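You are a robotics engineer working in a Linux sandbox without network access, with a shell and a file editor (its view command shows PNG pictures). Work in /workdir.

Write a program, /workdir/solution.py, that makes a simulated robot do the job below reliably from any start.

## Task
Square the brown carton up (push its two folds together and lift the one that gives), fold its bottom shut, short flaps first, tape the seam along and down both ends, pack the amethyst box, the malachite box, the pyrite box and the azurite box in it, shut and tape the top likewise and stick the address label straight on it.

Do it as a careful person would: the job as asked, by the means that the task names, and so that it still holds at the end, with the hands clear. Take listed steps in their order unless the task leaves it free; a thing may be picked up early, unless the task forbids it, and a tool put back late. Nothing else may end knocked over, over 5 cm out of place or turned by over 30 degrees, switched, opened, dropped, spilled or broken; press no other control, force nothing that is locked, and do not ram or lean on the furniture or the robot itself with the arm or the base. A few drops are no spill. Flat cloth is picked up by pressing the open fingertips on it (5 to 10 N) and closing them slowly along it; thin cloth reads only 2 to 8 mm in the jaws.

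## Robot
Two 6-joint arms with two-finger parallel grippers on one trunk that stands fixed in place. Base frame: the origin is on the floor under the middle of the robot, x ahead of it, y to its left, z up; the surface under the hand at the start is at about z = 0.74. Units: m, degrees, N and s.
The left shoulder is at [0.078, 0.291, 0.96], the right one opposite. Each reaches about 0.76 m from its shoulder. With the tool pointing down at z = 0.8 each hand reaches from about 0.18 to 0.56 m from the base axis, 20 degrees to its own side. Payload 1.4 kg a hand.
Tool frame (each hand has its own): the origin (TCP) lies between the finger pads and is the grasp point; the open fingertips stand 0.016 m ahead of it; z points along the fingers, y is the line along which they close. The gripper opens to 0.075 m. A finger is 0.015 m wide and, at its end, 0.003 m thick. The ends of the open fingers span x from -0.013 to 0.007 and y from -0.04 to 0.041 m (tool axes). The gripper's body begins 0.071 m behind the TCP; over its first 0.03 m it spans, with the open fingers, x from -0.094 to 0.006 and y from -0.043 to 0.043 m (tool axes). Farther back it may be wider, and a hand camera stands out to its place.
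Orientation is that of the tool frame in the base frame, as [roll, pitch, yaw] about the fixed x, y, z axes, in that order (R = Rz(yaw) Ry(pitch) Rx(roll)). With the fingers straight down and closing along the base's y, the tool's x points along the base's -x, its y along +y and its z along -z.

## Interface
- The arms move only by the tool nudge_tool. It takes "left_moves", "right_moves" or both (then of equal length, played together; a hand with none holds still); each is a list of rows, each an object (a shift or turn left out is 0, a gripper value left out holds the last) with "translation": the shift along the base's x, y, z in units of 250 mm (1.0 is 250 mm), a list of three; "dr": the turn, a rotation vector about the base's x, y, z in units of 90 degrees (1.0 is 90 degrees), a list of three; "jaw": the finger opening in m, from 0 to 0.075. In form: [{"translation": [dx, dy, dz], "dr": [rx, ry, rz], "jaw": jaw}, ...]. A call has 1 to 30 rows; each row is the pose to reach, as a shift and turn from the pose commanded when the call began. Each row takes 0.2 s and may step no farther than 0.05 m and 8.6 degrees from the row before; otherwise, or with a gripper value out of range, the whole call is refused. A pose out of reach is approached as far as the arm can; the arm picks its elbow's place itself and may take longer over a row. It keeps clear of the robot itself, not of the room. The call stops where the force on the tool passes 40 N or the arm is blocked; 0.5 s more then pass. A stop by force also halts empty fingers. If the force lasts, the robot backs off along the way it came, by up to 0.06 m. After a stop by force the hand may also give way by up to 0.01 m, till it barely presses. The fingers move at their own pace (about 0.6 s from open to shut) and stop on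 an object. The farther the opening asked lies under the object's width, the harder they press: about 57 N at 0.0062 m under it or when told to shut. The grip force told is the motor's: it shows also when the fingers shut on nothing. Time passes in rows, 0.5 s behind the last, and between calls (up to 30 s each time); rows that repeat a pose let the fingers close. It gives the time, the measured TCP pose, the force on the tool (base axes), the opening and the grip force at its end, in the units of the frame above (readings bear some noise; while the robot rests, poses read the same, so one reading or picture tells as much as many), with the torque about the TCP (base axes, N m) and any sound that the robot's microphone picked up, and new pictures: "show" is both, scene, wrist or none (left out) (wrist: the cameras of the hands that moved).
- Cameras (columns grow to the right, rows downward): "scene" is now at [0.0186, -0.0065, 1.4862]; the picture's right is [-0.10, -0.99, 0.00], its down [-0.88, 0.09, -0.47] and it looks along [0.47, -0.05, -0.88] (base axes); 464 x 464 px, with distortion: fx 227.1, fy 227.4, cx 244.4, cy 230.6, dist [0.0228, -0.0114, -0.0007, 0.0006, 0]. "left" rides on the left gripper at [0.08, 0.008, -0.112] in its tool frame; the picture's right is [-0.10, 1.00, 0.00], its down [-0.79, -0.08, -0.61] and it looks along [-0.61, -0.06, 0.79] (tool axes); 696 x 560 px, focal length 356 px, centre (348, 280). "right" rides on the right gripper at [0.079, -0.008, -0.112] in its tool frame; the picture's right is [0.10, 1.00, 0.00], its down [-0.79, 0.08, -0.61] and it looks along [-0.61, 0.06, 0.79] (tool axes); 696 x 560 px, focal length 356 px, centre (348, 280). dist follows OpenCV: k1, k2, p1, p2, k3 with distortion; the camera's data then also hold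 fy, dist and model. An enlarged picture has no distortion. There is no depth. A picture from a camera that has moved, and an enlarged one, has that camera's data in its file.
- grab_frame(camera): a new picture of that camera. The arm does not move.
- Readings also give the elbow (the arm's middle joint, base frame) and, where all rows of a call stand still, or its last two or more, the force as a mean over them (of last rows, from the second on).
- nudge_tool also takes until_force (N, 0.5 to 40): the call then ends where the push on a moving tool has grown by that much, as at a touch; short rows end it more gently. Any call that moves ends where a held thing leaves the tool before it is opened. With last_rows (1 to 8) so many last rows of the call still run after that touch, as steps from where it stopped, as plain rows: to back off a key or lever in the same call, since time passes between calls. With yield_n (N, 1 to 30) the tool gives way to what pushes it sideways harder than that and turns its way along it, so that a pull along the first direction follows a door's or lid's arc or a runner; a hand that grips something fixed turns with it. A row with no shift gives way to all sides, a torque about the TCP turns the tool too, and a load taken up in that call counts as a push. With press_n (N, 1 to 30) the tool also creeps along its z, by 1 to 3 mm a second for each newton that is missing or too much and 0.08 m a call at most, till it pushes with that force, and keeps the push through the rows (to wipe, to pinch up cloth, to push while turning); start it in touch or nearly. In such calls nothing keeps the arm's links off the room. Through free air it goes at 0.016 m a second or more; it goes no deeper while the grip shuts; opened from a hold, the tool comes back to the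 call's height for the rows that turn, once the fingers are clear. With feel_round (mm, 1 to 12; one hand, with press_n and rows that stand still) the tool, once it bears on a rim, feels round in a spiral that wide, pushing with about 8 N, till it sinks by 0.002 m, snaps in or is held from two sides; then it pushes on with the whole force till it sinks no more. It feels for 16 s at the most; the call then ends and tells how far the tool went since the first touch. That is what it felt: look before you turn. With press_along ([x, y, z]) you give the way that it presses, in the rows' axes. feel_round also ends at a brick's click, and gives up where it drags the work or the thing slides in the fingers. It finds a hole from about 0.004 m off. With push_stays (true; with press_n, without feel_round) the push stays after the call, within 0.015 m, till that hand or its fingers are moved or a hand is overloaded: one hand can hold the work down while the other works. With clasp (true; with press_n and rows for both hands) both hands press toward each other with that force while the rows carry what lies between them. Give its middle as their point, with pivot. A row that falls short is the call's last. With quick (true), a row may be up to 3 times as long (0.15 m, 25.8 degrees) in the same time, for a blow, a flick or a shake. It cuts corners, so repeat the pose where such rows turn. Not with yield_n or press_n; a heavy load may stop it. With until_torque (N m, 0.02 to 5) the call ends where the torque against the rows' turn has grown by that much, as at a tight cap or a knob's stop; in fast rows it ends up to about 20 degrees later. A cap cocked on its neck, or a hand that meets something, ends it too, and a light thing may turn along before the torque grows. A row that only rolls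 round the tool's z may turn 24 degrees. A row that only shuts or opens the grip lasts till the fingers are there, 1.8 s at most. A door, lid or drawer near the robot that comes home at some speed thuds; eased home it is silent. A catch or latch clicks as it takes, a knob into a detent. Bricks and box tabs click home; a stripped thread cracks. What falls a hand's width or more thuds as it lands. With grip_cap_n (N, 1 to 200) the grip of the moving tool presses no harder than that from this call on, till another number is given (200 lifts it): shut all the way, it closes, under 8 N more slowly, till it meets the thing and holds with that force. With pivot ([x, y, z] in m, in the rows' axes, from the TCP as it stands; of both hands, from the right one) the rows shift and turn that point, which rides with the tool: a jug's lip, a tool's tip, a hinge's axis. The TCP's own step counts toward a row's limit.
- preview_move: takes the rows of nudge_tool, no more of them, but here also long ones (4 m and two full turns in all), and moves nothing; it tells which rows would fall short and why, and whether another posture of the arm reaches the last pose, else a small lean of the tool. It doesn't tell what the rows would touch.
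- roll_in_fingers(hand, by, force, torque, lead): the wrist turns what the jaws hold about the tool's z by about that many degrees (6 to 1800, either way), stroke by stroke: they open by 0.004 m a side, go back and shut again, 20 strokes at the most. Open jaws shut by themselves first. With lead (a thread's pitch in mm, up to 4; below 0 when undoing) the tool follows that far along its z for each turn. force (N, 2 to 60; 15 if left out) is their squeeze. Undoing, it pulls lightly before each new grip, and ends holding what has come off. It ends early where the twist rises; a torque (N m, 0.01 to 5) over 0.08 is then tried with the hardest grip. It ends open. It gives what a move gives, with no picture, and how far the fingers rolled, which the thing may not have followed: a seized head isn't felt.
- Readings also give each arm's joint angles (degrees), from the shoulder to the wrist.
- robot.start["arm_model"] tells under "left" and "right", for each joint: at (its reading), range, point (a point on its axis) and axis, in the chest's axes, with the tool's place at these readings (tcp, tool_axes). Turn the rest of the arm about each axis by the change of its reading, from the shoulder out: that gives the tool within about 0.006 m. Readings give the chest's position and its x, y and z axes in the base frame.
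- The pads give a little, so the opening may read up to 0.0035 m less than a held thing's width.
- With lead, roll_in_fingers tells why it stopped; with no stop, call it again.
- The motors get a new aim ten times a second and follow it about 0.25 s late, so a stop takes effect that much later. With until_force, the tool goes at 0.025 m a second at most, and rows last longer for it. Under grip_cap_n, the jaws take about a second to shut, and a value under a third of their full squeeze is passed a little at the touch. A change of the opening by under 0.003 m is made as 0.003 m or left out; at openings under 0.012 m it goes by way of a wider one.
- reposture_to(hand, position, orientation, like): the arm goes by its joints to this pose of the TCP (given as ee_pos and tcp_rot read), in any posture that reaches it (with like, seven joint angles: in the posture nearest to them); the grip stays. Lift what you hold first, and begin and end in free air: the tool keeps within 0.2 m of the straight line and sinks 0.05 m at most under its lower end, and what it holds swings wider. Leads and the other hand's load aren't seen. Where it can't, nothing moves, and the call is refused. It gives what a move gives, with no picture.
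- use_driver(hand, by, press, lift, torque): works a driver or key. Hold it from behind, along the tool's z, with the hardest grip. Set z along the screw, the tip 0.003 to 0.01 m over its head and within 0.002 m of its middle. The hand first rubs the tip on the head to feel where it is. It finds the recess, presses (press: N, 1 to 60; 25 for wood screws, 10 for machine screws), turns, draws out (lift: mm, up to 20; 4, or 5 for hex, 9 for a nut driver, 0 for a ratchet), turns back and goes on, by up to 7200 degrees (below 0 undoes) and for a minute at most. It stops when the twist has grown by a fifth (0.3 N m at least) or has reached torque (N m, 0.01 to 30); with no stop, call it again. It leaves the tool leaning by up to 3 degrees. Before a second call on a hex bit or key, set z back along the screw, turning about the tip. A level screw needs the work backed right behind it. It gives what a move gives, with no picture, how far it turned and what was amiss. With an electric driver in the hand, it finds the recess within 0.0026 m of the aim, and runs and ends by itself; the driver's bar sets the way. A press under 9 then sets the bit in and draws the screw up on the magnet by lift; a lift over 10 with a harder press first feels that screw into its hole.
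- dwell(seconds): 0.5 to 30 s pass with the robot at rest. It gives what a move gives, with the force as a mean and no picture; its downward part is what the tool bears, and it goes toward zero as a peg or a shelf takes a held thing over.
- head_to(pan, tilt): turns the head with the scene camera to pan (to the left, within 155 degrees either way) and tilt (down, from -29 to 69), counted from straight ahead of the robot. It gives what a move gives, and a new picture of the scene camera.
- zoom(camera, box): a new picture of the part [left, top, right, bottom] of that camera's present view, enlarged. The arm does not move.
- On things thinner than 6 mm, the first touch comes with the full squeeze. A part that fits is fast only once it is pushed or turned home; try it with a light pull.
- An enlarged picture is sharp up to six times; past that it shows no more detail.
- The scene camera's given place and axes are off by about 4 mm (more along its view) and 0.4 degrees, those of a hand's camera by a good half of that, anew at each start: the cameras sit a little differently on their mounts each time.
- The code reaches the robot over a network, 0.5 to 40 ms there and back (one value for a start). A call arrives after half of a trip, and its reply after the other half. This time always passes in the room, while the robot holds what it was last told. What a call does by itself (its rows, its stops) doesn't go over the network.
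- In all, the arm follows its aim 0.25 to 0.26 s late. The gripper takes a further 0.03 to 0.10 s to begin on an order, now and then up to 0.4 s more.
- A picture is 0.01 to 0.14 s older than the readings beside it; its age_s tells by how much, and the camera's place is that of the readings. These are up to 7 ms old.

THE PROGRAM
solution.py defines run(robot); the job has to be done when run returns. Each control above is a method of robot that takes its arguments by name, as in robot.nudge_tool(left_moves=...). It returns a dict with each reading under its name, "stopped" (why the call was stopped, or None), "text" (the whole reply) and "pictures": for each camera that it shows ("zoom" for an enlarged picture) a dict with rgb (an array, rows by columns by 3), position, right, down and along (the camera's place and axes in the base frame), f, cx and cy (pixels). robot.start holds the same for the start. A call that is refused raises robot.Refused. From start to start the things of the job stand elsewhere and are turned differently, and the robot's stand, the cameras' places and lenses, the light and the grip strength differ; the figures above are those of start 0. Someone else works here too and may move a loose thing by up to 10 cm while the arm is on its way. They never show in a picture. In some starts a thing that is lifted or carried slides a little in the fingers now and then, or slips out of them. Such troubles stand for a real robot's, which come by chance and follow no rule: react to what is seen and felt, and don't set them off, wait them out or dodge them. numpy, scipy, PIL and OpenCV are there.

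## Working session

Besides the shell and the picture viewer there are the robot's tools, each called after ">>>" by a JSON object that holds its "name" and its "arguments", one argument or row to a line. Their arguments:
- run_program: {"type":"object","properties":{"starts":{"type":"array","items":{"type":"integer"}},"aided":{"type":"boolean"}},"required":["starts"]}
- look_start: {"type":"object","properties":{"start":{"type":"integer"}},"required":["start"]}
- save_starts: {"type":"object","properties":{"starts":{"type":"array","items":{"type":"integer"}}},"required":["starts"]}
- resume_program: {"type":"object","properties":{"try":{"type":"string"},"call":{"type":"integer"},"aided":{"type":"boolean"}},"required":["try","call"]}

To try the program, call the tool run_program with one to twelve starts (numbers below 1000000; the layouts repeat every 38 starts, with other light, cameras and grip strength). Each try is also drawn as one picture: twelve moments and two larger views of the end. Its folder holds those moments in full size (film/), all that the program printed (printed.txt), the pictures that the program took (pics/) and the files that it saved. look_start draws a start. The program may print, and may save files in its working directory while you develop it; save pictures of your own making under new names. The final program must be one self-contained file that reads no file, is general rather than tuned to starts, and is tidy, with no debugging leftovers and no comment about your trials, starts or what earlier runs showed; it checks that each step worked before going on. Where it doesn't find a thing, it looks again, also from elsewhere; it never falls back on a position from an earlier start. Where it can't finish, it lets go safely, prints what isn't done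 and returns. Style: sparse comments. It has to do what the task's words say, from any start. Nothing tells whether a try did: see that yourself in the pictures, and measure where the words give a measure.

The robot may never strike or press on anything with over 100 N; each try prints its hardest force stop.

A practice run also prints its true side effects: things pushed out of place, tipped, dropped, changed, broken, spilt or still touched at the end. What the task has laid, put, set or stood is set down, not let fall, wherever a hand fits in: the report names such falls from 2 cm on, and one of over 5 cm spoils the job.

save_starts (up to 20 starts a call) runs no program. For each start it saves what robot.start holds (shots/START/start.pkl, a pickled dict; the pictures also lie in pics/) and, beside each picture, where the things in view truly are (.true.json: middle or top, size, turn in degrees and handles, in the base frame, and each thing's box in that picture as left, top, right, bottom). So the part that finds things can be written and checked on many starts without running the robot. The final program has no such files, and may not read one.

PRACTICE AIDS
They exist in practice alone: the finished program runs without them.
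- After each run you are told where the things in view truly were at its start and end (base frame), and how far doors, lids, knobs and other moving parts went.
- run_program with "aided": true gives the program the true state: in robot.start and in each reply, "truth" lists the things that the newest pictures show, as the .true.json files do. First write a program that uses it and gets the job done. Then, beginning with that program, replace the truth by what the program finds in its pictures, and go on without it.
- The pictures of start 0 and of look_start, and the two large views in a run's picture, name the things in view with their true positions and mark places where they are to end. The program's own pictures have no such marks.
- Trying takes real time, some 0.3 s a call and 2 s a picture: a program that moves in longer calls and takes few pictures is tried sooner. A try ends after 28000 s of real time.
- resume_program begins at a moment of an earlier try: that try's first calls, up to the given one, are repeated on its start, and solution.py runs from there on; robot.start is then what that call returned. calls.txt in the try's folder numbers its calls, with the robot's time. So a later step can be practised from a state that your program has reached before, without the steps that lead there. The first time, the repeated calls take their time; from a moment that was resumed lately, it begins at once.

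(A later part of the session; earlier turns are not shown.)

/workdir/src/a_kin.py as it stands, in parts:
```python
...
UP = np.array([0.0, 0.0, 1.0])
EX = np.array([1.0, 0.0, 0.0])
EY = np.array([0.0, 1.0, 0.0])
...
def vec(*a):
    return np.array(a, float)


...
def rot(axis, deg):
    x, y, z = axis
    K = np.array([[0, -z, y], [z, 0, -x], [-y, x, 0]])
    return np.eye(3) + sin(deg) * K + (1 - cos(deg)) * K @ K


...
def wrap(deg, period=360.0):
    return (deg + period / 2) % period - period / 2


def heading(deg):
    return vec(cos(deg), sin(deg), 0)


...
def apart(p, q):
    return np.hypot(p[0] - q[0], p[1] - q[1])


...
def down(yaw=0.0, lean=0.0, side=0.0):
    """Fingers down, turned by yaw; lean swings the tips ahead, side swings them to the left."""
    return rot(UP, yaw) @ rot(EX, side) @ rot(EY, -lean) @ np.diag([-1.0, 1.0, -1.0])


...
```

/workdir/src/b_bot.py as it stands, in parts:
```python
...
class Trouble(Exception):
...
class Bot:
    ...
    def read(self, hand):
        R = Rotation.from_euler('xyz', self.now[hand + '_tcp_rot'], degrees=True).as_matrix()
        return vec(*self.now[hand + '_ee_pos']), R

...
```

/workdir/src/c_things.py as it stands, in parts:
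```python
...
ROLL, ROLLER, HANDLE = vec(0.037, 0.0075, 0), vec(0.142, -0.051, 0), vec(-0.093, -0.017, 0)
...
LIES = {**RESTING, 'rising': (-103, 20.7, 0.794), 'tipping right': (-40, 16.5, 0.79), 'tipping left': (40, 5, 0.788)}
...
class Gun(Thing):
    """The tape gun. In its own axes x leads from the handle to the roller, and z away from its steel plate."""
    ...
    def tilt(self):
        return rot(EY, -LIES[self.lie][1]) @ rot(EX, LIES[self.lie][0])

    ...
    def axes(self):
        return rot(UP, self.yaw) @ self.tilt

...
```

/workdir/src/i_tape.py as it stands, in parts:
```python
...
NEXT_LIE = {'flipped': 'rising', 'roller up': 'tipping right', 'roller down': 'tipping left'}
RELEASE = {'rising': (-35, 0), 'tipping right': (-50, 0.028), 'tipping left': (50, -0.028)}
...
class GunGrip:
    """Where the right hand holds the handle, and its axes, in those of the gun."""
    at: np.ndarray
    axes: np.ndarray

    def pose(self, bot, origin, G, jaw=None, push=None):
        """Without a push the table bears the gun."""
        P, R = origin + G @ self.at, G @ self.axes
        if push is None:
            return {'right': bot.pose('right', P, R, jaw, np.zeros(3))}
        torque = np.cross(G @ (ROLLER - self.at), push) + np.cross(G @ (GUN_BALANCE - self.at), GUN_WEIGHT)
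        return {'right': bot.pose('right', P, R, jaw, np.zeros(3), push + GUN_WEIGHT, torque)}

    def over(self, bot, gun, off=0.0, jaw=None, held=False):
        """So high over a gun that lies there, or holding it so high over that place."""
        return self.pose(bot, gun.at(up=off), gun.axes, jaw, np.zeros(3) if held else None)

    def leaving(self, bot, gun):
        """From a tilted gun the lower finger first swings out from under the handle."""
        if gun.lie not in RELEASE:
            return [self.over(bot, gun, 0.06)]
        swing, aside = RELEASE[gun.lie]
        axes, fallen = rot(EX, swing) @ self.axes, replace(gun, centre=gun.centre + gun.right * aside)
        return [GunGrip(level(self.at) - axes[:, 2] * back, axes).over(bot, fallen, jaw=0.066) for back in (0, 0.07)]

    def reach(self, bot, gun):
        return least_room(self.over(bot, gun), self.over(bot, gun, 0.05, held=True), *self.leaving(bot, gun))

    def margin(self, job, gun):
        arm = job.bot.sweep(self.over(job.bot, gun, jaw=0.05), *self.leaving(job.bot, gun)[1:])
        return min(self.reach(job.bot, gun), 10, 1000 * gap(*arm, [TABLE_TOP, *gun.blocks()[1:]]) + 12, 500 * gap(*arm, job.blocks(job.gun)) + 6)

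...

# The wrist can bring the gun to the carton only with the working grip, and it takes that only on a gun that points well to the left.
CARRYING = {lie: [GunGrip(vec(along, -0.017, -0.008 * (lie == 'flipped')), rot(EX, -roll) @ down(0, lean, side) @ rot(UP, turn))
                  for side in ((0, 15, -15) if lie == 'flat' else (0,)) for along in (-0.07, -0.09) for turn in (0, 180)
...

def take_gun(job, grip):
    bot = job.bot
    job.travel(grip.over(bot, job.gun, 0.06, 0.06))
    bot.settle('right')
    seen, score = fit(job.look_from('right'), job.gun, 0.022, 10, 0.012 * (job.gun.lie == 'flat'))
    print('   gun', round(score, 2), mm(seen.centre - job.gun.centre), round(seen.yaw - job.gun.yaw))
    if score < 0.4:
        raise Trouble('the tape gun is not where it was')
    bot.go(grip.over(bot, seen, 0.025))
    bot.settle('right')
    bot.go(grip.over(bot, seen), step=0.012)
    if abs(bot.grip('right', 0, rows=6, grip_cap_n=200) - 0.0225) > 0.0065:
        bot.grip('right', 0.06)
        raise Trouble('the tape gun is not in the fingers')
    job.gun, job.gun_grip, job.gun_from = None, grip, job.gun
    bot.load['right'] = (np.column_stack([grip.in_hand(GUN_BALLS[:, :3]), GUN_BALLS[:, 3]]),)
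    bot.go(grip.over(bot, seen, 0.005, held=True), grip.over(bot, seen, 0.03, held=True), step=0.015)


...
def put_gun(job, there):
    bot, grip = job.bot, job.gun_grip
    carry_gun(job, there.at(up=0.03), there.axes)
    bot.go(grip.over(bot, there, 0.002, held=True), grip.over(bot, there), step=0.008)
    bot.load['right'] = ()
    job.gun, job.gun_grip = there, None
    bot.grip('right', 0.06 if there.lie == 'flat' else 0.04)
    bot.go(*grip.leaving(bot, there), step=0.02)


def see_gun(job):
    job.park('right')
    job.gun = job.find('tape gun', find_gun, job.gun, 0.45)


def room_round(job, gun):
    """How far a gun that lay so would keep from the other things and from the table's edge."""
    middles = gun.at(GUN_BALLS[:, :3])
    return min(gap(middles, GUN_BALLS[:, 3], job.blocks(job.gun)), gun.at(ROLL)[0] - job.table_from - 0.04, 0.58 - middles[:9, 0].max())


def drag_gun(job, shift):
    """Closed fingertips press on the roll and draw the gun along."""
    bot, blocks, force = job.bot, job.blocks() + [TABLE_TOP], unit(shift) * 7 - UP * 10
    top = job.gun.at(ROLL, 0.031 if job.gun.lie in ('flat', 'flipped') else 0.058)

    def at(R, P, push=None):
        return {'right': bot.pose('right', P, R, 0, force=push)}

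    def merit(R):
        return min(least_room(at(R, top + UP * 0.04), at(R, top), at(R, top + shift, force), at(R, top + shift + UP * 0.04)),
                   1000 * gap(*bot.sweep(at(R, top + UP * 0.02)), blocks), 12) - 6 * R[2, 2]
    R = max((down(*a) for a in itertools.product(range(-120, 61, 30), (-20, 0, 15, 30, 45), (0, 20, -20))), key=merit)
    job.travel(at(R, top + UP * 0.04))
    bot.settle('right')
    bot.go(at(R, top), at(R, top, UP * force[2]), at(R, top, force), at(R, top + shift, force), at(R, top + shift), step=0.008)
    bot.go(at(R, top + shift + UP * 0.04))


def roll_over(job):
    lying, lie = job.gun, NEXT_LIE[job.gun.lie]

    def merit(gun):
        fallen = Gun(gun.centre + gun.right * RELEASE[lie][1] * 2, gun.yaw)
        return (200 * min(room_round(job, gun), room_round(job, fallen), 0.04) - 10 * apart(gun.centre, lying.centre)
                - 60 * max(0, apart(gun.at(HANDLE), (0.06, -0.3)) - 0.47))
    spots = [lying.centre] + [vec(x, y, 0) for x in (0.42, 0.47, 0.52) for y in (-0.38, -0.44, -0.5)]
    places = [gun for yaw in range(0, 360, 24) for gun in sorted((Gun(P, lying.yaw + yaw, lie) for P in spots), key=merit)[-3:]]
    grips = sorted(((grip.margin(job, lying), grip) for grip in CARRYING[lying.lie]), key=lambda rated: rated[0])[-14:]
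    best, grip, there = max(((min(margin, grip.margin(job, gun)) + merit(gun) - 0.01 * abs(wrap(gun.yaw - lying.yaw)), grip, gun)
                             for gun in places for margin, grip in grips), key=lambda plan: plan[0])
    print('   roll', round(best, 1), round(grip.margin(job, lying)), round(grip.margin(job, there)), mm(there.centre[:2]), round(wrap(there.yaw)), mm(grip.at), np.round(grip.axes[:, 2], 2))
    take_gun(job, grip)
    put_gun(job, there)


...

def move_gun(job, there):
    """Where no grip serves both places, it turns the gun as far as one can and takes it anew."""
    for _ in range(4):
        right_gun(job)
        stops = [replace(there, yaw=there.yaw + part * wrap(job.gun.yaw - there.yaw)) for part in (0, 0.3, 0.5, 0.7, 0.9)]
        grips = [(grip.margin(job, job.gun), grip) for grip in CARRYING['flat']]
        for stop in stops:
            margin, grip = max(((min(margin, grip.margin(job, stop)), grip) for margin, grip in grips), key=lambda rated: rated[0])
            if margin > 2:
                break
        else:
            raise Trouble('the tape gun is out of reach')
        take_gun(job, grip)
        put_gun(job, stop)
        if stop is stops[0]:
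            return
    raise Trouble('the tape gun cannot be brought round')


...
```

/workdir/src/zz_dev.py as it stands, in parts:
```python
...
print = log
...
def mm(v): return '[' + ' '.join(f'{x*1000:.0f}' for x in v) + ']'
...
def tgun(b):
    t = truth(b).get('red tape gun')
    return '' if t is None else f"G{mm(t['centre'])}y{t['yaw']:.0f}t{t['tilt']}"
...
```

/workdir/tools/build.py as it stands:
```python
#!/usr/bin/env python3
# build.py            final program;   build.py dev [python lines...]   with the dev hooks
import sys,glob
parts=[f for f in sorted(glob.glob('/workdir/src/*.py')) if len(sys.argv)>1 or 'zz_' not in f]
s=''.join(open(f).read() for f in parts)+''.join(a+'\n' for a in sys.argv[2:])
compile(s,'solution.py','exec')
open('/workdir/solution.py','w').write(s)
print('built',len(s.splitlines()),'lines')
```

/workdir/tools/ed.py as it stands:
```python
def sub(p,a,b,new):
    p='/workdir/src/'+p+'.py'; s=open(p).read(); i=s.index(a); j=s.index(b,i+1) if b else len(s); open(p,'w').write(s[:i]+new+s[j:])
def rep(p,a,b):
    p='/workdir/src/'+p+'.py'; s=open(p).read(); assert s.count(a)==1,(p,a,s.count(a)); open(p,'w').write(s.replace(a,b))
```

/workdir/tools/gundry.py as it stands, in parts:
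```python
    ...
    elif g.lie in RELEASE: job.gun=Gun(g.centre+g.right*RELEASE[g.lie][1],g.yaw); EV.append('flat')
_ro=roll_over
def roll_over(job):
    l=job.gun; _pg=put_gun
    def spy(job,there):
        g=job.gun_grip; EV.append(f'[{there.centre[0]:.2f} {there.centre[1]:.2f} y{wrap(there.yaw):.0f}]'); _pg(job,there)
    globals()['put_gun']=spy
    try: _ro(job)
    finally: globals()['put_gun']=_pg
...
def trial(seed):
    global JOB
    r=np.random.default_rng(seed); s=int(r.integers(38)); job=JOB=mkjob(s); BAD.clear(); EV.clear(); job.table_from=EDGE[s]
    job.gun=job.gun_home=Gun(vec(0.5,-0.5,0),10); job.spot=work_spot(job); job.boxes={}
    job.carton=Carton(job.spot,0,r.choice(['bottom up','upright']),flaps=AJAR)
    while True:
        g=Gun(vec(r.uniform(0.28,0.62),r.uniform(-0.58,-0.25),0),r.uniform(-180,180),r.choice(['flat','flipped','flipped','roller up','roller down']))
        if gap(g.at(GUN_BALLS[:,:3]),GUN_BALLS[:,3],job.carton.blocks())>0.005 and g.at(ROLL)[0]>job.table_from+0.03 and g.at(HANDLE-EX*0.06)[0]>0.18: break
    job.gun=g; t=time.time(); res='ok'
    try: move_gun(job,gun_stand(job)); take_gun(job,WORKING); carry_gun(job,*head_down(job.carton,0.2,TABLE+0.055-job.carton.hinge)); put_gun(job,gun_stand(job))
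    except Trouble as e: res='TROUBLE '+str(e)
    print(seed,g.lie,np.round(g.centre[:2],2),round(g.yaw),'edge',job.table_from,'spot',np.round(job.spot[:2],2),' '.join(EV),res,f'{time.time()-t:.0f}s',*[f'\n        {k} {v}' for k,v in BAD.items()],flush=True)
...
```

```bash
cd /workdir && cut -c1-220 runs/106_start17/log.txt | grep -v " see "; grep -E "gun|roll" runs/106_start17/moves.txt | cut -c1-150 | head -70
```

```text
== 13 tape_end t=960.9
   lies roller up [586 -421] 155 G[582 -427 789]y153t90
   lies roller up [651 -462] 153 G[539 -406 817]y162t90
   lies roller up [442 -335] 166 G[437 -340 789]y164t90
   roll 17.7 10 10 [442 -335] -170 [-90 -17 -0] [-0.47  0.88 -0.  ]
   gun 0.59 [-2 -3 0] -1
  TROUBLE: the tape gun is not in the fingers
   lies roller up [443 -335] 166 G[437 -340 789]y165t90
   roll 17.7 10 10 [443 -335] -170 [-90 -17 -0] [-0.47  0.88 -0.  ]
   gun 0.6 [-4 -5 0] -1
  TROUBLE: the tape gun is not in the fingers
   lies roller up [442 -336] 165 G[436 -341 789]y163t90
   roll 17.7 10 10 [442 -336] -171 [-70 -17 -0] [-0.47  0.88 -0.  ]
   gun 0.53 [-3 -2 0] -3
  TROUBLE: the tape gun is not in the fingers
   lies roller up [441 -338] 163 G[436 -342 789]y162t90
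   roll 17.7 10 10 [441 -338] -173 [-70 -17 -0] [-0.47  0.88 -0.  ]
   gun 0.49 [-1 -2 0] -3
  TROUBLE: the tape gun is not in the fingers
   lies roller up [441 -338] 163 G[436 -342 789]y161t90
   roll 17.7 10 10 [441 -338] -173 [-70 -17 -0] [-0.47  0.88 -0.  ]
   gun 0.53 [-2 -3 0] -3
  TROUBLE: the tape gun is not in the fingers
   lies roller up [442 -339] 162 G[436 -344 789]y160t90
   roll 17.6 10 10 [442 -339] -174 [-70 -17 -0] [-0.47  0.88 -0.  ]
   gun 0.54 [-3 -1 0] -1
  TROUBLE: the tape gun is not in the fingers
FAILED Trouble('gave up')
 y96 t90 W90 B?/?/?/? T98/?/?/?
968 travel<travel<drag_gun<right_g r[551 -406 893] e[-1 -0 0] w0  G[582 -427 789]y153t90 C[360 -58 790] y96 t90 W90 B90/?/90/90 T98/?/42/44 
978 drag_gun<right_gun<move_gun<ta r[430 -405 849] e[-2 0 -4] w0  G[539 -406 817]y162t90 C[360 -58 790] y96 t90 W90 B90/?/90/90 T98/?/42/44 
978 drag_gun<right_gun<move_gun<ta r[430 -405 849] e[-2 0 -4] w0  G[539 -406 817]y162t90 C[360 -58 790] y96 t90 W90 B90/?/90/90 T98/?/42/44 
979 drag_gun<right_gun<move_gun<ta r[432 -406 887] e[-1 -0 -6] w0  G[539 -406 817]y162t90 C[360 -58 790] y96 t90 W90 B90/?/90/90 T98/?/42/44 
981 travel<travel<park<see_gun<rig r[155 -487 929] e[2 -1 -2] w0  G[539 -406 817]y162t90  y96 t90 W90 B?/?/?/? T98/?/?/? 
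988 travel<travel<drag_gun<right_g r[617 -446 893] e[-1 -1 -0] w0  G[539 -406 817]y162t90 C[360 -58 790] y96 t90 W90 B90/?/?/? T98/?/?/44 
999 drag_gun<right_gun<move_gun<ta r[531 -359 848] e[-2 1 -5] w0  G[437 -340 789]y164t90 C[360 -58 790] y96 t90 W90 B90/?/90/90 T98/?/42/44 
999 drag_gun<right_gun<move_gun<ta r[531 -359 848] e[-2 1 -5] w0  G[437 -340 789]y164t90 C[360 -58 790] y96 t90 W90 B90/?/90/90 T98/?/42/44 
1000 drag_gun<right_gun<move_gun<ta r[533 -360 889] e[0 1 -4] w0  G[437 -340 789]y164t90 C[360 -58 790] y96 t90 W90 B90/?/90/90 T98/?/42/44 
1003 travel<travel<park<see_gun<rig r[154 -487 930] e[1 -1 -1] w0  G[437 -340 789]y164t90  y96 t90 W90 B?/?/?/? T98/?/?/? 
1013 travel<travel<take_gun<roll_ov r[533 -358 818] e[-1 0 -2] w60  G[437 -340 789]y164t90 C[360 -58 790] y96 t90 W90 B90/?/90/90 T98/?/42/44 
1014 take_gun<roll_over<right_gun<m r[533 -361 785] e[1 2 0] w60  G[437 -340 789]y164t90 C[360 -58 838] W90 B90/?/90/90 T98/?/42/44 
1015 settle<take_gun<roll_over<righ r[532 -364 783] e[-0 -1 -2] w60  G[437 -340 789]y164t90 C[360 -58 838] W90 B90/?/90/90 T98/?/42/44 
1016 take_gun<roll_over<right_gun<m r[532 -364 761] e[0 -0 1] w60  G[437 -340 789]y164t90 C[360 -58 838] W90 B90/?/90/90 T98/?/42/44 
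1018 grip<take_gun<roll_over<right_ r[531 -364 759] e[-1 -0 -1] w34  G[437 -340 789]y165t90 C[360 -58 838] W90 B90/?/90/90 T98/?/42/44 
1020 grip<take_gun<roll_over<right_ r[530 -364 759] e[-1 -0 -1] w60  G[437 -340 789]y165t90 C[360 -58 838] W90 B90/?/90/90 T98/?/42/44 
1043 travel<travel<take_gun<roll_ov r[532 -358 820] e[-3 -1 1] w60  G[437 -340 789]y165t90 C[360 -58 790] y96 t90 W90 B90/?/90/90 T98/?/42/44 
1043 settle<take_gun<roll_over<righ r[537 -358 820] e[2 0 0] w60  G[437 -340 789]y165t90 C[360 -58 790] y96 t90 W90 B90/?/90/90 T98/?/42/44 
1044 take_gun<roll_over<right_gun<m r[535 -362 787] e[5 4 3] w60  G[437 -340 789]y165t90 C[360 -58 790] y96 t90 W90 B90/?/90/90 T98/?/42/44 
1045 settle<take_gun<roll_over<righ r[527 -366 778] e[-3 -1 -7] w60  G[437 -340 789]y165t90 C[360 -58 790] y96 t90 W90 B90/?/90/90 T98/?/42/44 
1046 take_gun<roll_over<right_gun<m r[530 -367 760] e[-1 -2 0] w60  G[437 -340 789]y165t90 C[360 -58 790] y96 t90 W90 B90/?/90/90 T98/?/42/44 
1048 grip<take_gun<roll_over<right_ r[529 -367 759] e[-2 -2 -0] w34  G[436 -341 789]y163t90 C[360 -58 790] y96 t90 W90 B90/?/90/90 T98/?/42/44 
1050 grip<take_gun<roll_over<right_ r[529 -367 759] e[-2 -2 -1] w60  G[436 -341 789]y163t90 C[360 -58 790] y96 t90 W90 B90/?/90/90 T98/?/42/44 
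1071 travel<travel<take_gun<roll_ov r[513 -357 826] e[-3 -1 -1] w60  G[436 -341 789]y163t90 C[360 -58 790] y96 t90 W90 B90/?/90/90 T98/?/42/44 
1071 settle<take_gun<roll_over<righ r[518 -357 827] e[2 -0 1] w60  G[436 -341 789]y163t90 C[360 -58 790] y96 t90 W90 B90/?/90/90 T98/?/42/44 
1072 take_gun<roll_over<right_gun<m r[516 -362 794] e[4 1 3] w60  G[436 -341 789]y163t90 C[360 -58 790] y96 t90 W90 B90/?/90/90 T98/?/42/44 
1073 settle<take_gun<roll_over<righ r[510 -362 789] e[-1 1 -3] w60  G[436 -341 789]y163t90 C[360 -58 790] y96 t90 W90 B90/?/90/90 T98/?/42/44 
1074 take_gun<roll_over<right_gun<m r[512 -363 766] e[0 -1 -1] w60  G[436 -341 789]y163t90 C[360 -58 790] y96 t90 W90 B90/?/90/90 T98/?/42/44 
1076 grip<take_gun<roll_over<right_ r[511 -365 764] e[-1 -2 -2] w34  G[436 -342 789]y162t90 C[360 -58 790] y96 t90 W90 B90/?/90/90 T98/?/42/44 
1078 grip<take_gun<roll_over<right_ r[510 -365 765] e[-2 -2 -2] w60  G[436 -342 789]y162t90 C[360 -58 790] y96 t90 W90 B90/?/90/90 T98/?/42/44 
1100 travel<travel<take_gun<roll_ov r[511 -358 827] e[-3 1 1] w60  G[436 -342 789]y162t90 C[360 -58 790] y96 t90 W90 B90/?/90/90 T98/?/42/44 
1100 settle<take_gun<roll_over<righ r[516 -359 827] e[2 1 0] w60  G[436 -342 789]y162t90 C[360 -58 790] y96 t90 W90 B90/?/90/90 T98/?/42/44 
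1102 take_gun<roll_over<right_gun<m r[513 -366 793] e[2 1 1] w60  G[436 -342 789]y162t90 C[360 -58 790] y96 t90 W90 B90/?/90/90 T98/?/42/44 
1103 take_gun<roll_over<right_gun<m r[516 -367 770] e[5 -0 3] w60  G[436 -342 789]y162t90 C[360 -58 790] y96 t90 W90 B90/?/90/90 T98/?/42/44 
1105 grip<take_gun<roll_over<right_ r[516 -367 770] e[4 -1 3] w34  G[436 -343 789]y162t90 C[360 -58 790] y96 t90 W90 B90/?/90/90 T98/?/42/44 
1106 grip<take_gun<roll_over<right_ r[516 -367 770] e[4 -0 3] w60  G[436 -342 789]y161t90 C[360 -58 790] y96 t90 W90 B90/?/90/90 T98/?/42/44 
1129 travel<travel<take_gun<roll_ov r[512 -360 829] e[-2 1 2] w60  G[436 -342 789]y161t90 C[360 -58 790] y96 t90 W90 B90/?/90/90 T98/?/42/44 
1130 settle<take_gun<roll_over<righ r[515 -362 827] e[1 -2 0] w60  G[436 -342 789]y161t90 C[360 -58 790] y96 t90 W90 B90/?/90/90 T98/?/42/44 
1131 take_gun<roll_over<right_gun<m r[515 -367 795] e[3 0 4] w60  G[436 -342 789]y161t90 C[360 -58 790] y96 t90 W90 B90/?/90/90 T98/?/42/44 
1131 settle<take_gun<roll_over<righ r[511 -368 789] e[-0 -1 -2] w60  G[436 -342 789]y161t90 C[360 -58 790] y96 t90 W90 B90/?/90/90 T98/?/42/44 
1132 take_gun<roll_over<right_gun<m r[512 -367 766] e[1 -0 -1] w60  G[436 -342 789]y161t90 C[360 -58 790] y96 t90 W90 B90/?/90/90 T98/?/42/44 
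1134 grip<take_gun<roll_over<right_ r[511 -369 763] e[-0 -1 -4] w34  G[436 -344 789]y160t90 C[360 -58 790] y96 t90 W90 B90/?/90/90 T98/?/42/44 
1136 grip<take_gun<roll_over<right_ r[510 -368 763] e[-1 -1 -3] w60  G[436 -344 789]y160t90 C[360 -58 790] y96 t90 W90 B90/?/90/90 T98/?/42/44 
1158 travel<travel<take_gun<roll_ov r[510 -365 829] e[-4 -2 2] w60  G[436 -344 789]y160t90 C[360 -58 790] y96 t90 W90 B90/?/90/90 T98/?/42/44 
1159 settle<take_gun<roll_over<righ r[515 -364 826] e[1 -0 -1] w60  G[436 -344 789]y160t90 C[360 -58 790] y96 t90 W90 B90/?/90/90 T98/?/42/44 
1160 take_gun<roll_over<right_gun<m r[513 -365 791] e[3 1 -0] w60  G[436 -344 789]y160t90 C[360 -58 790] y96 t90 W90 B90/?/90/90 T98/?/42/44 
1161 settle<take_gun<roll_over<righ r[509 -364 788] e[-2 2 -3] w60  G[436 -344 789]y160t90 C[360 -58 790] y96 t90 W90 B90/?/90/90 T98/?/42/44 
1162 take_gun<roll_over<right_gun<m r[510 -364 768] e[-1 1 2] w60  G[436 -344 789]y160t90 C[360 -58 790] y96 t90 W90 B90/?/90/90 T98/?/42/44 
1164 grip<take_gun<roll_over<right_ r[510 -366 767] e[-0 -0 -0] w34  G[436 -342 789]y161t90 C[360 -58 790] y96 t90 W90 B90/?/90/90 T98/?/42/44 
1165 grip<take_gun<roll_over<right_ r[510 -366 765] e[-1 -0 -1] w60  G[436 -342 789]y161t90 C[360 -58 790] y96 t90 W90 B90/?/90/90 T98/?/42/44 
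```

View /workdir/runs/106_start17/film.png

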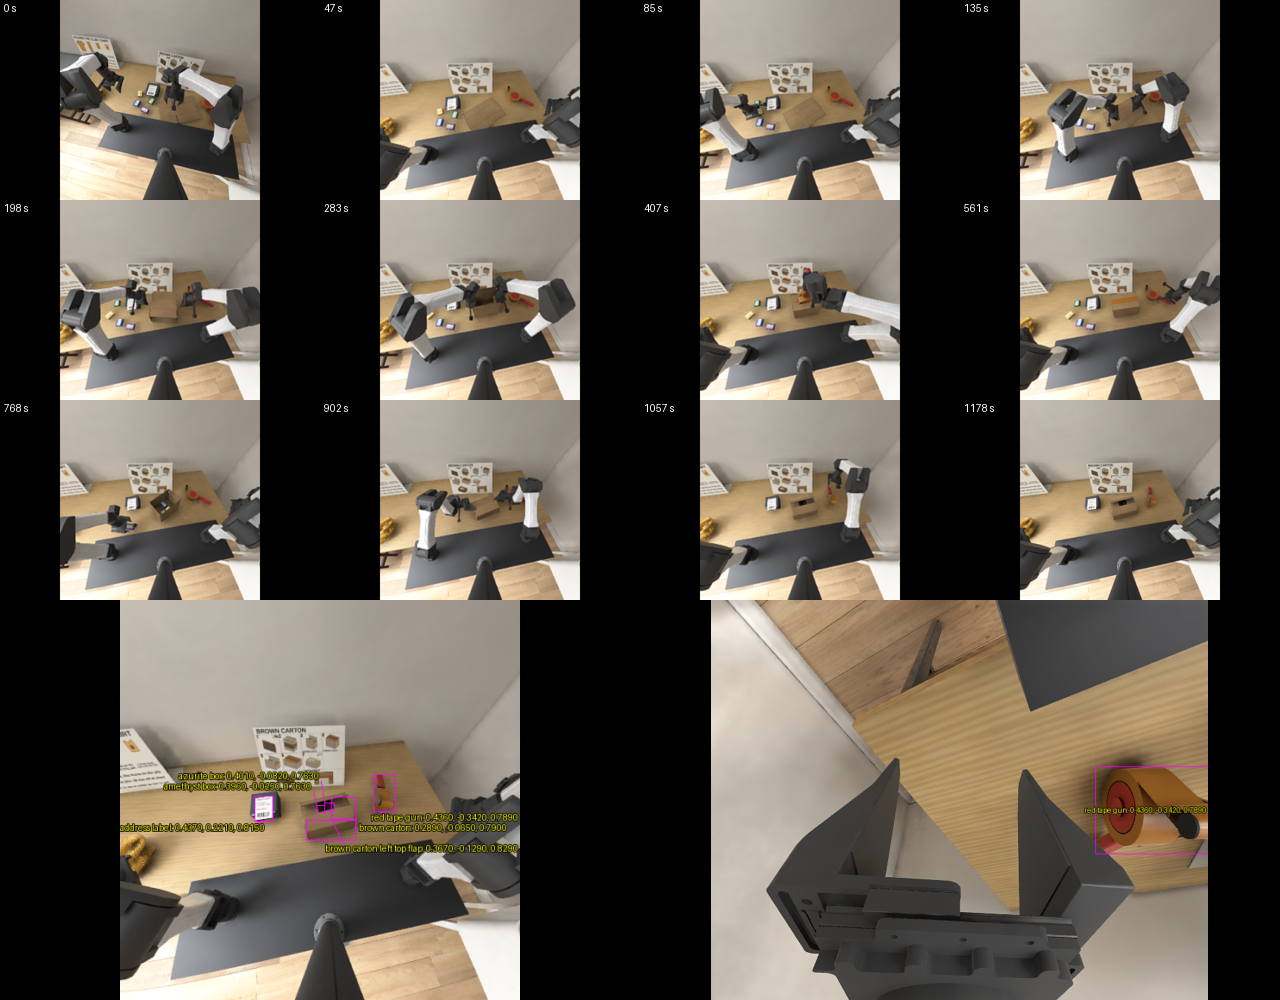

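```bash
cd /workdir && python3 - <<'E'
exec(open('tools/ed.py').read())
rep('i_tape','''    """Where the right hand holds the handle, and its axes, in those of the gun."""
    at: np.ndarray
    axes: np.ndarray
''','''    """Where the right hand holds the gun, and its axes, in those of the gun; how wide that is there."""
    at: np.ndarray
    axes: np.ndarray
    width: float = 0.021

    def opening(self, play):
        return min(self.width + play, 0.075)
''')
rep('i_tape',".over(bot, fallen, jaw=0.066)",".over(bot, fallen, jaw=self.opening(0.04))")
rep('i_tape',"self.over(job.bot, gun, jaw=0.05), *self.leaving","self.over(job.bot, gun, jaw=self.opening(0.029)), *self.leaving")
sub('i_tape',"# The wrist can bring the gun","def take_gun(",'''def grips_for(lie, places, width, sides=(0,)):
    return [GunGrip(vec(*at), rot(EX, -LIES[lie][0]) @ down(0, lean, side) @ rot(UP, turn), width)
            for side in sides for at in places for turn in (0, 180) for lean in (20, 8, 32, -4, 44, -16, -28)]


BY_HANDLE = {lie: grips_for(lie, [(along, -0.017, high) for along in (-0.07, -0.09)], *how) for lie, high, *how in
             (('flat', 0, 0.021, (0, 15, -15)), ('flipped', -0.008, 0.021), ('roller up', 0, 0.034), ('roller down', 0, 0.034))}
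BY_ROLL = {lie: grips_for(lie, [ROLL + EY * high], 0.053, (0, 12, -12)) for lie, high in (('roller up', -0.032), ('roller down', 0.026))}
# The wrist can bring the gun to the carton only with this grip, and it takes that only on a gun that points well to the left.
WORKING = GunGrip(vec(-0.055, -0.017, 0), down(0, 12) @ rot(UP, 180))


''')
rep('i_tape',"grip.over(bot, job.gun, 0.06, 0.06)","grip.over(bot, job.gun, 0.06, grip.opening(0.039))")
rep('i_tape','''grip_cap_n=200) - 0.0225) > 0.0065:
        bot.grip('right', 0.06)''','''grip_cap_n=200) - grip.width) > 0.002 + 0.15 * grip.width:
        bot.grip('right', grip.opening(0.039))''')
rep('i_tape',"bot.grip('right', 0.06 if there.lie == 'flat' else 0.04)","bot.grip('right', grip.opening(0.019 if there.lie in RELEASE else 0.039))")
rep('i_tape',"top = job.gun.at(ROLL, 0.031 if job.gun.lie in ('flat', 'flipped') else 0.058)","top = job.gun.at(ROLL, 0.031)")
sub('i_tape',"def roll_over(job):","def move_gun(",'''def handiness(job, gun):
    return max(grip.margin(job, gun) for grip in BY_HANDLE[gun.lie][:28])


def lay_anew(job, grips, lie):
    """Sets the gun down in this lie, where there is room and its handle is within reach."""
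    lying = job.gun

    def merit(gun):
        fallen = Gun(gun.centre + gun.right * RELEASE[lie][1] * 2, gun.yaw) if lie in RELEASE else gun
        return (200 * min(room_round(job, gun), room_round(job, fallen), 0.04) - 10 * apart(gun.centre, lying.centre)
                - 0.01 * abs(wrap(gun.yaw - lying.yaw)) - 60 * max(0, apart(gun.at(HANDLE), (0.06, -0.3)) - 0.47))
    spots = [lying.centre] + [vec(x, y, 0) for x in (0.42, 0.47, 0.52) for y in (-0.38, -0.44, -0.5)]
    places = {gun: merit(gun) + (0 if lie in RELEASE else handiness(job, gun)) for yaw in range(0, 360, 24)
              for gun in sorted((Gun(P, lying.yaw + yaw, lie) for P in spots), key=merit)[-3:]}
    grips = sorted(((grip.margin(job, lying), grip) for grip in grips), key=lambda rated: -rated[0])[:14]
    best, grip, there = max(((min(margin, grip.margin(job, gun)) + worth, grip, gun)
                             for gun, worth in places.items() for margin, grip in grips), key=lambda plan: plan[0])
    print('   roll', round(best, 1), round(grip.margin(job, lying)), round(grip.margin(job, there)), mm(there.centre[:2]), round(wrap(there.yaw)), mm(grip.at), np.round(grip.axes[:, 2], 2))
    take_gun(job, grip)
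    put_gun(job, there)


def right_gun(job):
    """Brings a fallen gun within reach and, a quarter turn at a time, on to its plate."""
    def merit(shift):
        moved = replace(job.gun, centre=job.gun.centre + shift)
        return min(handiness(job, moved), 1000 * room_round(job, moved))
    for _ in range(7):
        lie = job.gun.lie
        print('   lies', job.gun.lie, mm(job.gun.centre[:2]), round(job.gun.yaw), tgun(job.bot))
        if any(grip.margin(job, job.gun) > 2 for grip in BY_HANDLE[lie]):
            if lie == 'flat':
                return
            lay_anew(job, BY_HANDLE[lie], NEXT_LIE[lie])
        elif lie in BY_ROLL:
            lay_anew(job, BY_ROLL[lie], lie)
        else:
            drag_gun(job, max((heading(a) * d for a in range(0, 360, 45) for d in (0.06, 0.12)), key=merit))
        see_gun(job)
    raise Trouble('the tape gun cannot be set right')


''')
s=open('src/i_tape.py').read().replace("CARRYING","BY_HANDLE"); open('src/i_tape.py','w').write(s)
s=open('/workdir/tools/gundry.py').read()
s=s.replace("_ro=roll_over\ndef roll_over(job):","_ro=lay_anew\ndef lay_anew(job,grips,lie):").replace("try: _ro(job)","try: _ro(job,grips,lie)").replace("EV.append(f'[{there.centre[0]:.2f}","EV.append(f'[w{g.width} {there.centre[0]:.2f}").replace("r.choice(['flat','flipped','flipped','roller up','roller down'])","r.choice(['flat','flipped','flipped','roller up','roller down'] if seed<100 else ['roller up','roller down'])")
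open('/workdir/tools/gundry.py','w').write(s)
E
grep -n CARRYING src/*.py tools/*.py | head; (timeout 550 python3 tools/gundry.py 100 116 > /tmp/gd0.txt 2>&1 &  timeout 550 python3 tools/gundry.py 116 132 > /tmp/gd1.txt 2>&1; wait); cat /tmp/gd0.txt /tmp/gd1.txt | cut -c1-200
```

```text
100 roller down [ 0.48 -0.48] -165 edge 0.2 spot [ 0.35 -0.13] take [w0.053 0.47 -0.50 y-117] take [w0.034 0.42 -0.44 y123] flat take take ok 10s
101 roller down [ 0.4  -0.32] 33 edge 0.2 spot [ 0.35 -0.13] take [w0.034 0.42 -0.44 y57] flat take take ok 5s
102 roller down [ 0.44 -0.29] 23 edge 0.2 spot [ 0.37 -0.09] take [w0.034 0.42 -0.44 y47] flat take take ok 5s
103 roller down [ 0.36 -0.52] 130 edge 0.25 spot [ 0.37 -0.1 ] take [w0.034 0.42 -0.50 y82] flat take take ok 5s
104 roller down [ 0.52 -0.51] -135 edge 0.25 spot [ 0.37 -0.07] take [w0.053 0.47 -0.50 y-111] take [w0.034 0.42 -0.50 y-63] flat take take ok 10s
105 roller up [ 0.62 -0.55] 2 edge 0.3 spot [ 0.39 -0.07] take [w0.034 0.47 -0.50 y-94] flat take take ok 5s
106 roller down [ 0.33 -0.47] -111 edge 0.25 spot [ 0.37 -0.1 ] take [w0.034 0.33 -0.47 y-63] flat take take ok 5s
107 roller down [ 0.44 -0.41] 85 edge 0.25 spot [ 0.37 -0.07] take [w0.034 0.44 -0.41 y85] flat take take ok 5s
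108 roller down [ 0.49 -0.54] -54 edge 0.2 spot [ 0.34 -0.14] take [w0.034 0.42 -0.44 y42] flat take take ok 5s
109 roller up [ 0.57 -0.33] -61 edge 0.3 spot [ 0.39 -0.12] take [w0.053 0.52 -0.44 y-85] take [w0.034 0.47 -0.44 y-109] flat take take ok 10s
110 roller up [ 0.45 -0.34] 1 edge 0.3 spot [ 0.39 -0.07] take [w0.034 0.42 -0.44 y-47] flat take take ok 5s
111 roller down [ 0.34 -0.41] 57 edge 0.25 spot [ 0.37 -0.07] take [w0.034 0.42 -0.44 y57] flat take take ok 5s
112 roller up [ 0.57 -0.32] -174 edge 0.25 spot [ 0.35 -0.13] take [w0.053 0.42 -0.38 y-174] take [w0.034 0.42 -0.44 y-174] flat take take ok 10s
113 roller down [ 0.33 -0.53] 40 edge 0.3 spot [ 0.39 -0.07] take [w0.034 0.42 -0.50 y64] flat take take ok 5s 
        reach right grip<take_gun<take_gun<lay_anew<lay_anew<rig (-6, [-60, 36, 111, 33, 87, 80])
114 roller down [ 0.33 -0.44] 73 edge 0.2 spot [ 0.37 -0.11] take [w0.034 0.42 -0.44 y73] flat take take ok 5s
115 roller up [ 0.49 -0.4 ] 116 edge 0.2 spot [ 0.37 -0.07] take [w0.034 0.42 -0.38 y164] flat take take ok 5s
116 roller up [ 0.58 -0.26] 162 edge 0.3 spot [ 0.39 -0.07] take [w0.053 0.42 -0.38 y162] take [w0.034 0.42 -0.38 y162] flat take take ok 10s
117 roller down [ 0.33 -0.38] -50 edge 0.25 spot [ 0.37 -0.11] take [w0.034 0.42 -0.44 y46] flat take take ok 5s 
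        reach right travel<travel<park<see_gun<see_gun<right_gun (-1, [-56, 25, 111, 54, 50, -94])
118 roller down [ 0.6  -0.49] -102 edge 0.3 spot [ 0.39 -0.08] take [w0.053 0.47 -0.50 y-102] take [w0.034 0.42 -0.50 y-54] flat take take ok 10s 
        reach right travel<travel<take_gun<take_gun<lay_anew<lay (-3, [-12, 71, 21, 74, 141, 88])
119 roller up [ 0.53 -0.31] -128 edge 0.2 spot [ 0.37 -0.09] take [w0.053 0.47 -0.38 y-128] take [w0.034 0.47 -0.44 y-128] flat take take ok 10s
120 roller up [ 0.3 -0.5] 55 edge 0.25 spot [ 0.37 -0.11] take [w0.053 0.42 -0.50 y55] take [w0.034 0.42 -0.50 y-161] flat take take ok 10s
121 roller up [ 0.38 -0.31] 29 edge 0.3 spot [ 0.39 -0.07] take [w0.034 0.47 -0.50 y-91] flat take take ok 5s 
        reach right travel<travel<take_gun<take_gun<lay_anew<lay (-13, [-43, -7, 153, 2, 50, -40]) 
        reach right put_gun<spy<lay_anew<lay_anew<right_gun<move (1, [-4, 48, 144, -87, 142, 67])
122 roller up [ 0.34 -0.46] -105 edge 0.3 spot [ 0.39 -0.07] take [w0.034 0.47 -0.44 y-105] flat take take ok 5s
123 roller up [ 0.3  -0.51] -114 edge 0.2 spot [ 0.34 -0.14] take [w0.034 0.42 -0.50 y-114] flat take take ok 5s
124 roller down [ 0.55 -0.26] 89 edge 0.3 spot [ 0.39 -0.07] take [w0.034 0.42 -0.44 y41] flat take take ok 5s
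125 roller down [ 0.45 -0.45] -115 edge 0.2 spot [ 0.37 -0.07] take [w0.034 0.42 -0.44 y125] flat take take ok 5s
126 roller up [ 0.6  -0.56] 172 edge 0.2 spot [ 0.35 -0.13] take [w0.053 0.47 -0.50 y-116] take [w0.034 0.47 -0.50 y-116] flat take take ok 10s 
        reach right travel<travel<take_gun<take_gun<lay_anew<lay (-38, [-26, 55, 47, 67, 98, 156]) 
        reach right take_gun<take_gun<lay_anew<lay_anew<right_gu (-38, [-26, 55, 56, 53, 98, 156]) 
        reach right grip<take_gun<take_gun<lay_anew<lay_anew<rig (-38, [-26, 57, 58, 54, 98, 156]) 
        reach right carry_gun<put_gun<spy<lay_anew<lay_anew<righ (-36, [-26, 52, 50, 59, 97, 154])
127 roller down [ 0.35 -0.48] 148 edge 0.2 spot [ 0.37 -0.11] take [w0.034 0.35 -0.48 y148] flat take take ok 5s
128 roller up [ 0.44 -0.44] -35 edge 0.25 spot [ 0.37 -0.07] take [w0.034 0.47 -0.44 y-59] flat take take ok 5s
129 roller down [ 0.59 -0.49] -110 edge 0.3 spot [ 0.39 -0.12] take [w0.053 0.52 -0.50 y-86] take [w0.034 0.42 -0.50 y-62] flat take take ok 11s 
        reach right travel<travel<take_gun<take_gun<lay_anew<lay (-4, [-17, 72, 14, 82, 93, -88]) 
        reach right take_gun<take_gun<lay_anew<lay_anew<right_gu (0, [-17, 67, 28, 73, 93, -88]) 
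        reach right carry_gun<put_gun<spy<lay_anew<lay_anew<righ (0, [-23, 42, 74, 48, 87, -118]) 
        reach right put_gun<spy<lay_anew<lay_anew<right_gun<move (0, [-23, 44, 76, 48, 87, -118]) 
        reach right grip<put_gun<spy<lay_anew<lay_anew<right_gun (0, [-23, 46, 78, 44, 87, -118])
130 roller down [ 0.31 -0.48] -33 edge 0.25 spot [ 0.37 -0.07] take [w0.053 0.42 -0.50 y-33] take [w0.034 0.42 -0.50 y-57] flat take take ok 11s
131 roller up [ 0.48 -0.4 ] -126 edge 0.2 spot [ 0.37 -0.07] take [w0.034 0.48 -0.40 y-126] flat take take ok 5s
```

```bash
cd /workdir && python3 - <<'E'
exec(open('tools/ed.py').read())
rep('i_tape','''    return [GunGrip(vec(*at), rot(EX, -LIES[lie][0]) @ down(0, lean, side) @ rot(UP, turn), width)
            for side in sides for at in places for turn in (0, 180) for lean in (20, 8, 32, -4, 44, -16, -28)]''',
'''    return [GunGrip(vec(*at), Gun(np.zeros(3), 0, lie).tilt.T @ down(0, lean, side) @ rot(UP, turn), width)
            for side in sides for at in places for turn in (0, 180) for lean in (20, 8, 32, -4, 44, -16, -28, -40)]''')
rep('i_tape',"BY_HANDLE[gun.lie][:28]","BY_HANDLE[gun.lie][:32]")
E
(for s in 126 129 118 121 113; do python3 tools/gundry.py $s $((s+1)); done > /tmp/gd0.txt 2>&1 &  timeout 550 python3 tools/gundry.py 0 9 > /tmp/gd1.txt 2>&1; wait); cat /tmp/gd0.txt /tmp/gd1.txt | cut -c1-200;  python3 tools/build.py dev "FORCE='096_start17/ck_13.pkl'; LAST=14"
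```

```text
126 roller up [ 0.6  -0.56] 172 edge 0.2 spot [ 0.35 -0.13] take [w0.053 0.47 -0.50 y-116] take [w0.034 0.47 -0.50 y-116] flat take take ok 11s
129 roller down [ 0.59 -0.49] -110 edge 0.3 spot [ 0.39 -0.12] take [w0.053 0.52 -0.50 y-86] take [w0.034 0.42 -0.50 y-62] flat take take ok 10s 
        reach right travel<travel<take_gun<take_gun<lay_anew<lay (-4, [-21, 72, 14, 82, 110, 89]) 
        reach right take_gun<take_gun<lay_anew<lay_anew<right_gu (0, [-21, 66, 28, 73, 110, 89])
118 roller down [ 0.6  -0.49] -102 edge 0.3 spot [ 0.39 -0.08] take [w0.053 0.47 -0.50 y-102] take [w0.034 0.42 -0.50 y-54] flat take take ok 11s 
        reach right travel<travel<take_gun<take_gun<lay_anew<lay (-4, [-14, 74, 14, 78, 134, 88]) 
        reach right take_gun<take_gun<lay_anew<lay_anew<right_gu (0, [-14, 69, 27, 70, 134, 88])
121 roller up [ 0.38 -0.31] 29 edge 0.3 spot [ 0.39 -0.07] take [w0.034 0.42 -0.38 y-43] flat take take ok 5s
113 roller down [ 0.33 -0.53] 40 edge 0.3 spot [ 0.39 -0.07] take [w0.034 0.42 -0.50 y64] flat take take ok 5s 
        reach right grip<take_gun<take_gun<lay_anew<lay_anew<rig (-1, [-57, 35, 112, 32, 94, 84])
0 flat [ 0.37 -0.57] -174 edge 0.3 spot [ 0.39 -0.07] take take ok 2s
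1 flipped [ 0.6  -0.53] 162 edge 0.2 spot [ 0.37 -0.07] drag take [w0.021 0.42 -0.50 y-150] edge take [w0.034 0.42 -0.50 y-150] flat take take ok 9s
2 flipped [ 0.38 -0.31] -147 edge 0.25 spot [ 0.37 -0.07] take [w0.021 0.42 -0.38 y165] edge take [w0.034 0.42 -0.38 y165] flat take take ok 7s
3 flat [ 0.36 -0.32] 30 edge 0.2 spot [ 0.35 -0.11] take take ok 2s
4 flipped [ 0.45 -0.26] -151 edge 0.25 spot [ 0.37 -0.07] take [w0.021 0.42 -0.38 y161] edge take [w0.034 0.42 -0.38 y161] flat take take ok 7s
5 roller down [ 0.55 -0.41] -77 edge 0.2 spot [ 0.37 -0.07] take [w0.034 0.42 -0.44 y-53] flat take take ok 5s
6 flipped [ 0.4  -0.46] -45 edge 0.2 spot [ 0.37 -0.09] take [w0.021 0.42 -0.50 y-45] edge take [w0.034 0.42 -0.50 y-45] flat take take ok 7s 
        reach right put_gun<spy<lay_anew<lay_anew<right_gun<move (-2, [-55, 11, 151, -16, 44, 3]) 
        reach right travel<travel<park<see_gun<see_gun<right_gun (-1, [-55, 5, 149, -8, 44, 3])
7 flat [ 0.59 -0.32] -99 edge 0.25 spot [ 0.37 -0.07] take take ok 2s
8 roller up [ 0.62 -0.47] 104 edge 0.25 spot [ 0.37 -0.07] take [w0.053 0.47 -0.44 y80] take [w0.034 0.47 -0.44 y-136] flat take take ok 11s
built 2587 lines
```

>>> {"name": "resume_program", "arguments": {
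  "try": "096_start17",
  "call": 531,
  "aided": true
}}

```text
start 17: the program ran to its end; ended at 1137 s after 104 calls; force stops 0; side effects: none; picture: runs/107_start17/film.png
truly, at the start (base frame, m): brown carton middle [0.288, 0.007, 0.742], turned -67.0 degrees; amethyst box middle [0.247, 0.242, 0.757], turned 76.0 degrees; brown carton inside top [0.249, -0.01, 0.813], turned -67.0 degrees; malachite box middle [0.347, 0.206, 0.757], turned 162.0 degrees; pyrite box middle [0.402, 0.34, 0.757], turned -166.0 degrees; azurite box middle [0.299, 0.334, 0.757], turned -10.0 degrees; address label middle [0.437, 0.221, 0.815], turned -90.0 degrees; brown carton left wall middle [0.274, 0.039, 0.748], turned to 2.0 degrees (shut 90.0, open 0.0); brown carton left bottom flap middle [0.2, 0.007, 0.748], turned to 0.0 degrees (shut 90.0, open 0.0); brown carton front bottom flap middle [0.211, -0.026, 0.742], turned to 0.0 degrees (shut 90.0, open 0.0); brown carton left top flap middle [0.347, 0.071, 0.748], turned to 0.0 degrees (shut 90.0, open 0.0); brown carton front top flap middle [0.365, 0.04, 0.742], turned to 0.0 degrees (shut 90.0, open 0.0); brown carton back wall middle [0.344, -0.121, 0.751], turned to 178.0 degrees (shut 90.0, open 0.0); brown carton back bottom flap middle [0.267, -0.155, 0.751], turned to 0.0 degrees (shut 90.0, open 0.0); brown carton back top flap middle [0.42, -0.088, 0.751], turned to 0.0 degrees (shut 90.0, open 0.0); label feeder middle [0.463, 0.221, 0.777], turned -90.0 degrees
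truly, at the end (base frame, m): brown carton middle [0.289, -0.065, 0.79], turned 96.0 degrees; address label middle [0.437, 0.221, 0.815], turned -90.0 degrees; red tape gun middle [0.428, -0.413, 0.769], turned 41.0 degrees; brown carton left wall middle [0.371, -0.164, 0.79], turned to 90.0 degrees (shut 90.0, open 0.0); brown carton left top flap middle [0.367, -0.129, 0.829], turned to 98.1 degrees (shut 90.0, open 0.0)
truly, parts that move: brown carton left wall turns from 90 (shut) to 0 (open) degrees: 2 at the start, 2 to 90 on the way, 90 at the end; brown carton left bottom flap turns from 90 (shut) to 0 (open) degrees: 0 at the start, 0 to 0 on the way, 0 at the end; brown carton front bottom flap turns from 90 (shut) to 0 (open) degrees: 0 at the start, 0 to 0 on the way, 0 at the end; brown carton left top flap turns from 90 (shut) to 0 (open) degrees: 0 at the start, 0 to 98.1 on the way, 98.1 at the end; brown carton front top flap turns from 90 (shut) to 0 (open) degrees: 0 at the start, 0 to 90.5 on the way, 90.5 at the end; brown carton back wall turns from 90 (shut) to 0 (open) degrees: 178 at the start, 90 to 178 on the way, 90 at the end; brown carton back bottom flap turns from 90 (shut) to 0 (open) degrees: 0 at the start, 0 to 90.2 on the way, 90.2 at the end; brown carton back top flap turns from 90 (shut) to 0 (open) degrees: 0 at the start, 0 to 90.3 on the way, 90.3 at the end
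```

```bash
cd /workdir && cut -c1-220 runs/107_start17/log.txt | grep -v " see "; grep -E "lay_anew|lay_|right_gun" runs/107_start17/moves.txt | cut -c1-110 | head -50
```

```text
== 13 tape_end t=960.2
   lies roller up [586 -422] 155 G[582 -427 789]y153t90
   roll 15.2 -1 -1 [420 -380] 155 [37 -24 0] [-0.75  0.66 -0.  ]
   gun 0.41 [5 -5 0] -3
   carry 0
   lies roller up [417 -378] 157 G[411 -382 789]y155t90
   roll 18.0 10 10 [417 -378] 157 [-70 -17 0] [-0.42  0.91 -0.  ]
   gun 0.52 [-2 -1 0] -1
   carry 0
   lies flat [413 -367] 145 G[409 -370 769]y144t0
   gun 0.77 [2 -5 -6] 2
   carry 0
   gun 0.79 [-6 -1 -13] 1
   carry 0
   touch [51 49 40 35 27 19 17 17]
   roller [9 -7 0] [9 -7 1]
   carry 0
   wall 0.008 -0.004 ....################################################
   seam 0.58 0.6 0.62 0.63 0.63 0.64 0.65 0.68
end 1136.9  y96 t90 W90 B?/?/?/? T98/?/?/?
972 travel<travel<take_gun<lay_ane r[565 -413 872] e[-6 2 -2] w75  G[582 -427 789]y153t90 C[360 -58 790] y96 t
973 settle<take_gun<lay_anew<right r[572 -415 875] e[2 -0 1] w75  G[582 -427 789]y153t90 C[360 -58 790] y96 t9
974 take_gun<lay_anew<right_gun<mo r[578 -418 843] e[3 0 4] w75  G[582 -427 789]y153t90 C[360 -58 790] y96 t90
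975 settle<take_gun<lay_anew<right r[575 -420 838] e[-0 -1 -1] w75  G[582 -427 789]y153t90 C[360 -58 790] y96 
976 take_gun<lay_anew<right_gun<mo r[578 -419 815] e[2 -0 1] w75  G[582 -427 789]y153t90 C[360 -58 790] y96 t9
978 grip<take_gun<lay_anew<right_g r[577 -420 814] e[2 -1 0] w54  G[582 -428 789]y153t90 C[360 -58 790] y96 t9
979 take_gun<lay_anew<right_gun<mo r[577 -421 838] e[-14 2 -29] w54  G[580 -429 810]y153t90 C[360 -58 790] y96
983 carry_gun<put_gun<lay_anew<rig r[407 -376 841] e[-14 1 -17] w54  G[410 -383 815]y155t90 C[360 -58 790] y96
985 put_gun<lay_anew<right_gun<mov r[406 -375 814] e[1 -2 0] w54  G[411 -382 790]y156t90 C[360 -58 790] y96 t9
988 grip<put_gun<lay_anew<right_gu r[406 -375 814] e[1 -2 0] w75  G[411 -382 789]y155t90 C[360 -58 790] y96 t9
989 put_gun<lay_anew<right_gun<mov r[404 -375 868] e[-1 -2 -6] w75  G[411 -382 789]y155t90 C[360 -58 790] y96 
998 travel<travel<take_gun<lay_ane r[485 -408 826] e[-1 0 -0] w75  G[411 -382 789]y155t90 C[360 -58 790] y96 t
999 take_gun<lay_anew<right_gun<mo r[486 -409 791] e[3 2 -0] w75  G[411 -382 789]y155t90 C[360 -58 790] y96 t9
999 settle<take_gun<lay_anew<right r[482 -411 789] e[-1 -0 -3] w75  G[411 -382 789]y155t90 C[360 -58 790] y96 
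1000 take_gun<lay_anew<right_gun<mo r[482 -412 767] e[-1 -1 0] w75  G[411 -382 789]y155t90 C[360 -58 790] y96 
1002 grip<take_gun<lay_anew<right_g r[482 -413 765] e[-1 -2 -1] w34  G[411 -382 789]y155t90 C[360 -58 790] y96
1004 take_gun<lay_anew<right_gun<mo r[478 -411 790] e[2 -4 -17] w34  G[408 -381 806]y155t92 C[360 -58 790] y96
1008 carry_gun<put_gun<lay_anew<rig r[486 -407 802] e[5 3 -18] w34  G[409 -387 809]y160t46 C[360 -58 790] y96 
1010 put_gun<lay_anew<right_gun<mov r[486 -407 781] e[-3 -3 10] w34  G[408 -388 792]y161t45 C[360 -58 790] y96
1011 grip<put_gun<lay_anew<right_gu r[490 -406 773] e[1 -1 2] w53  G[409 -371 769]y143t0 C[360 -58 790] y96 t9
1014 put_gun<lay_anew<right_gun<mov r[488 -371 829] e[-5 -4 -7] w74  G[409 -370 769]y144t0 C[360 -58 790] y96 
```

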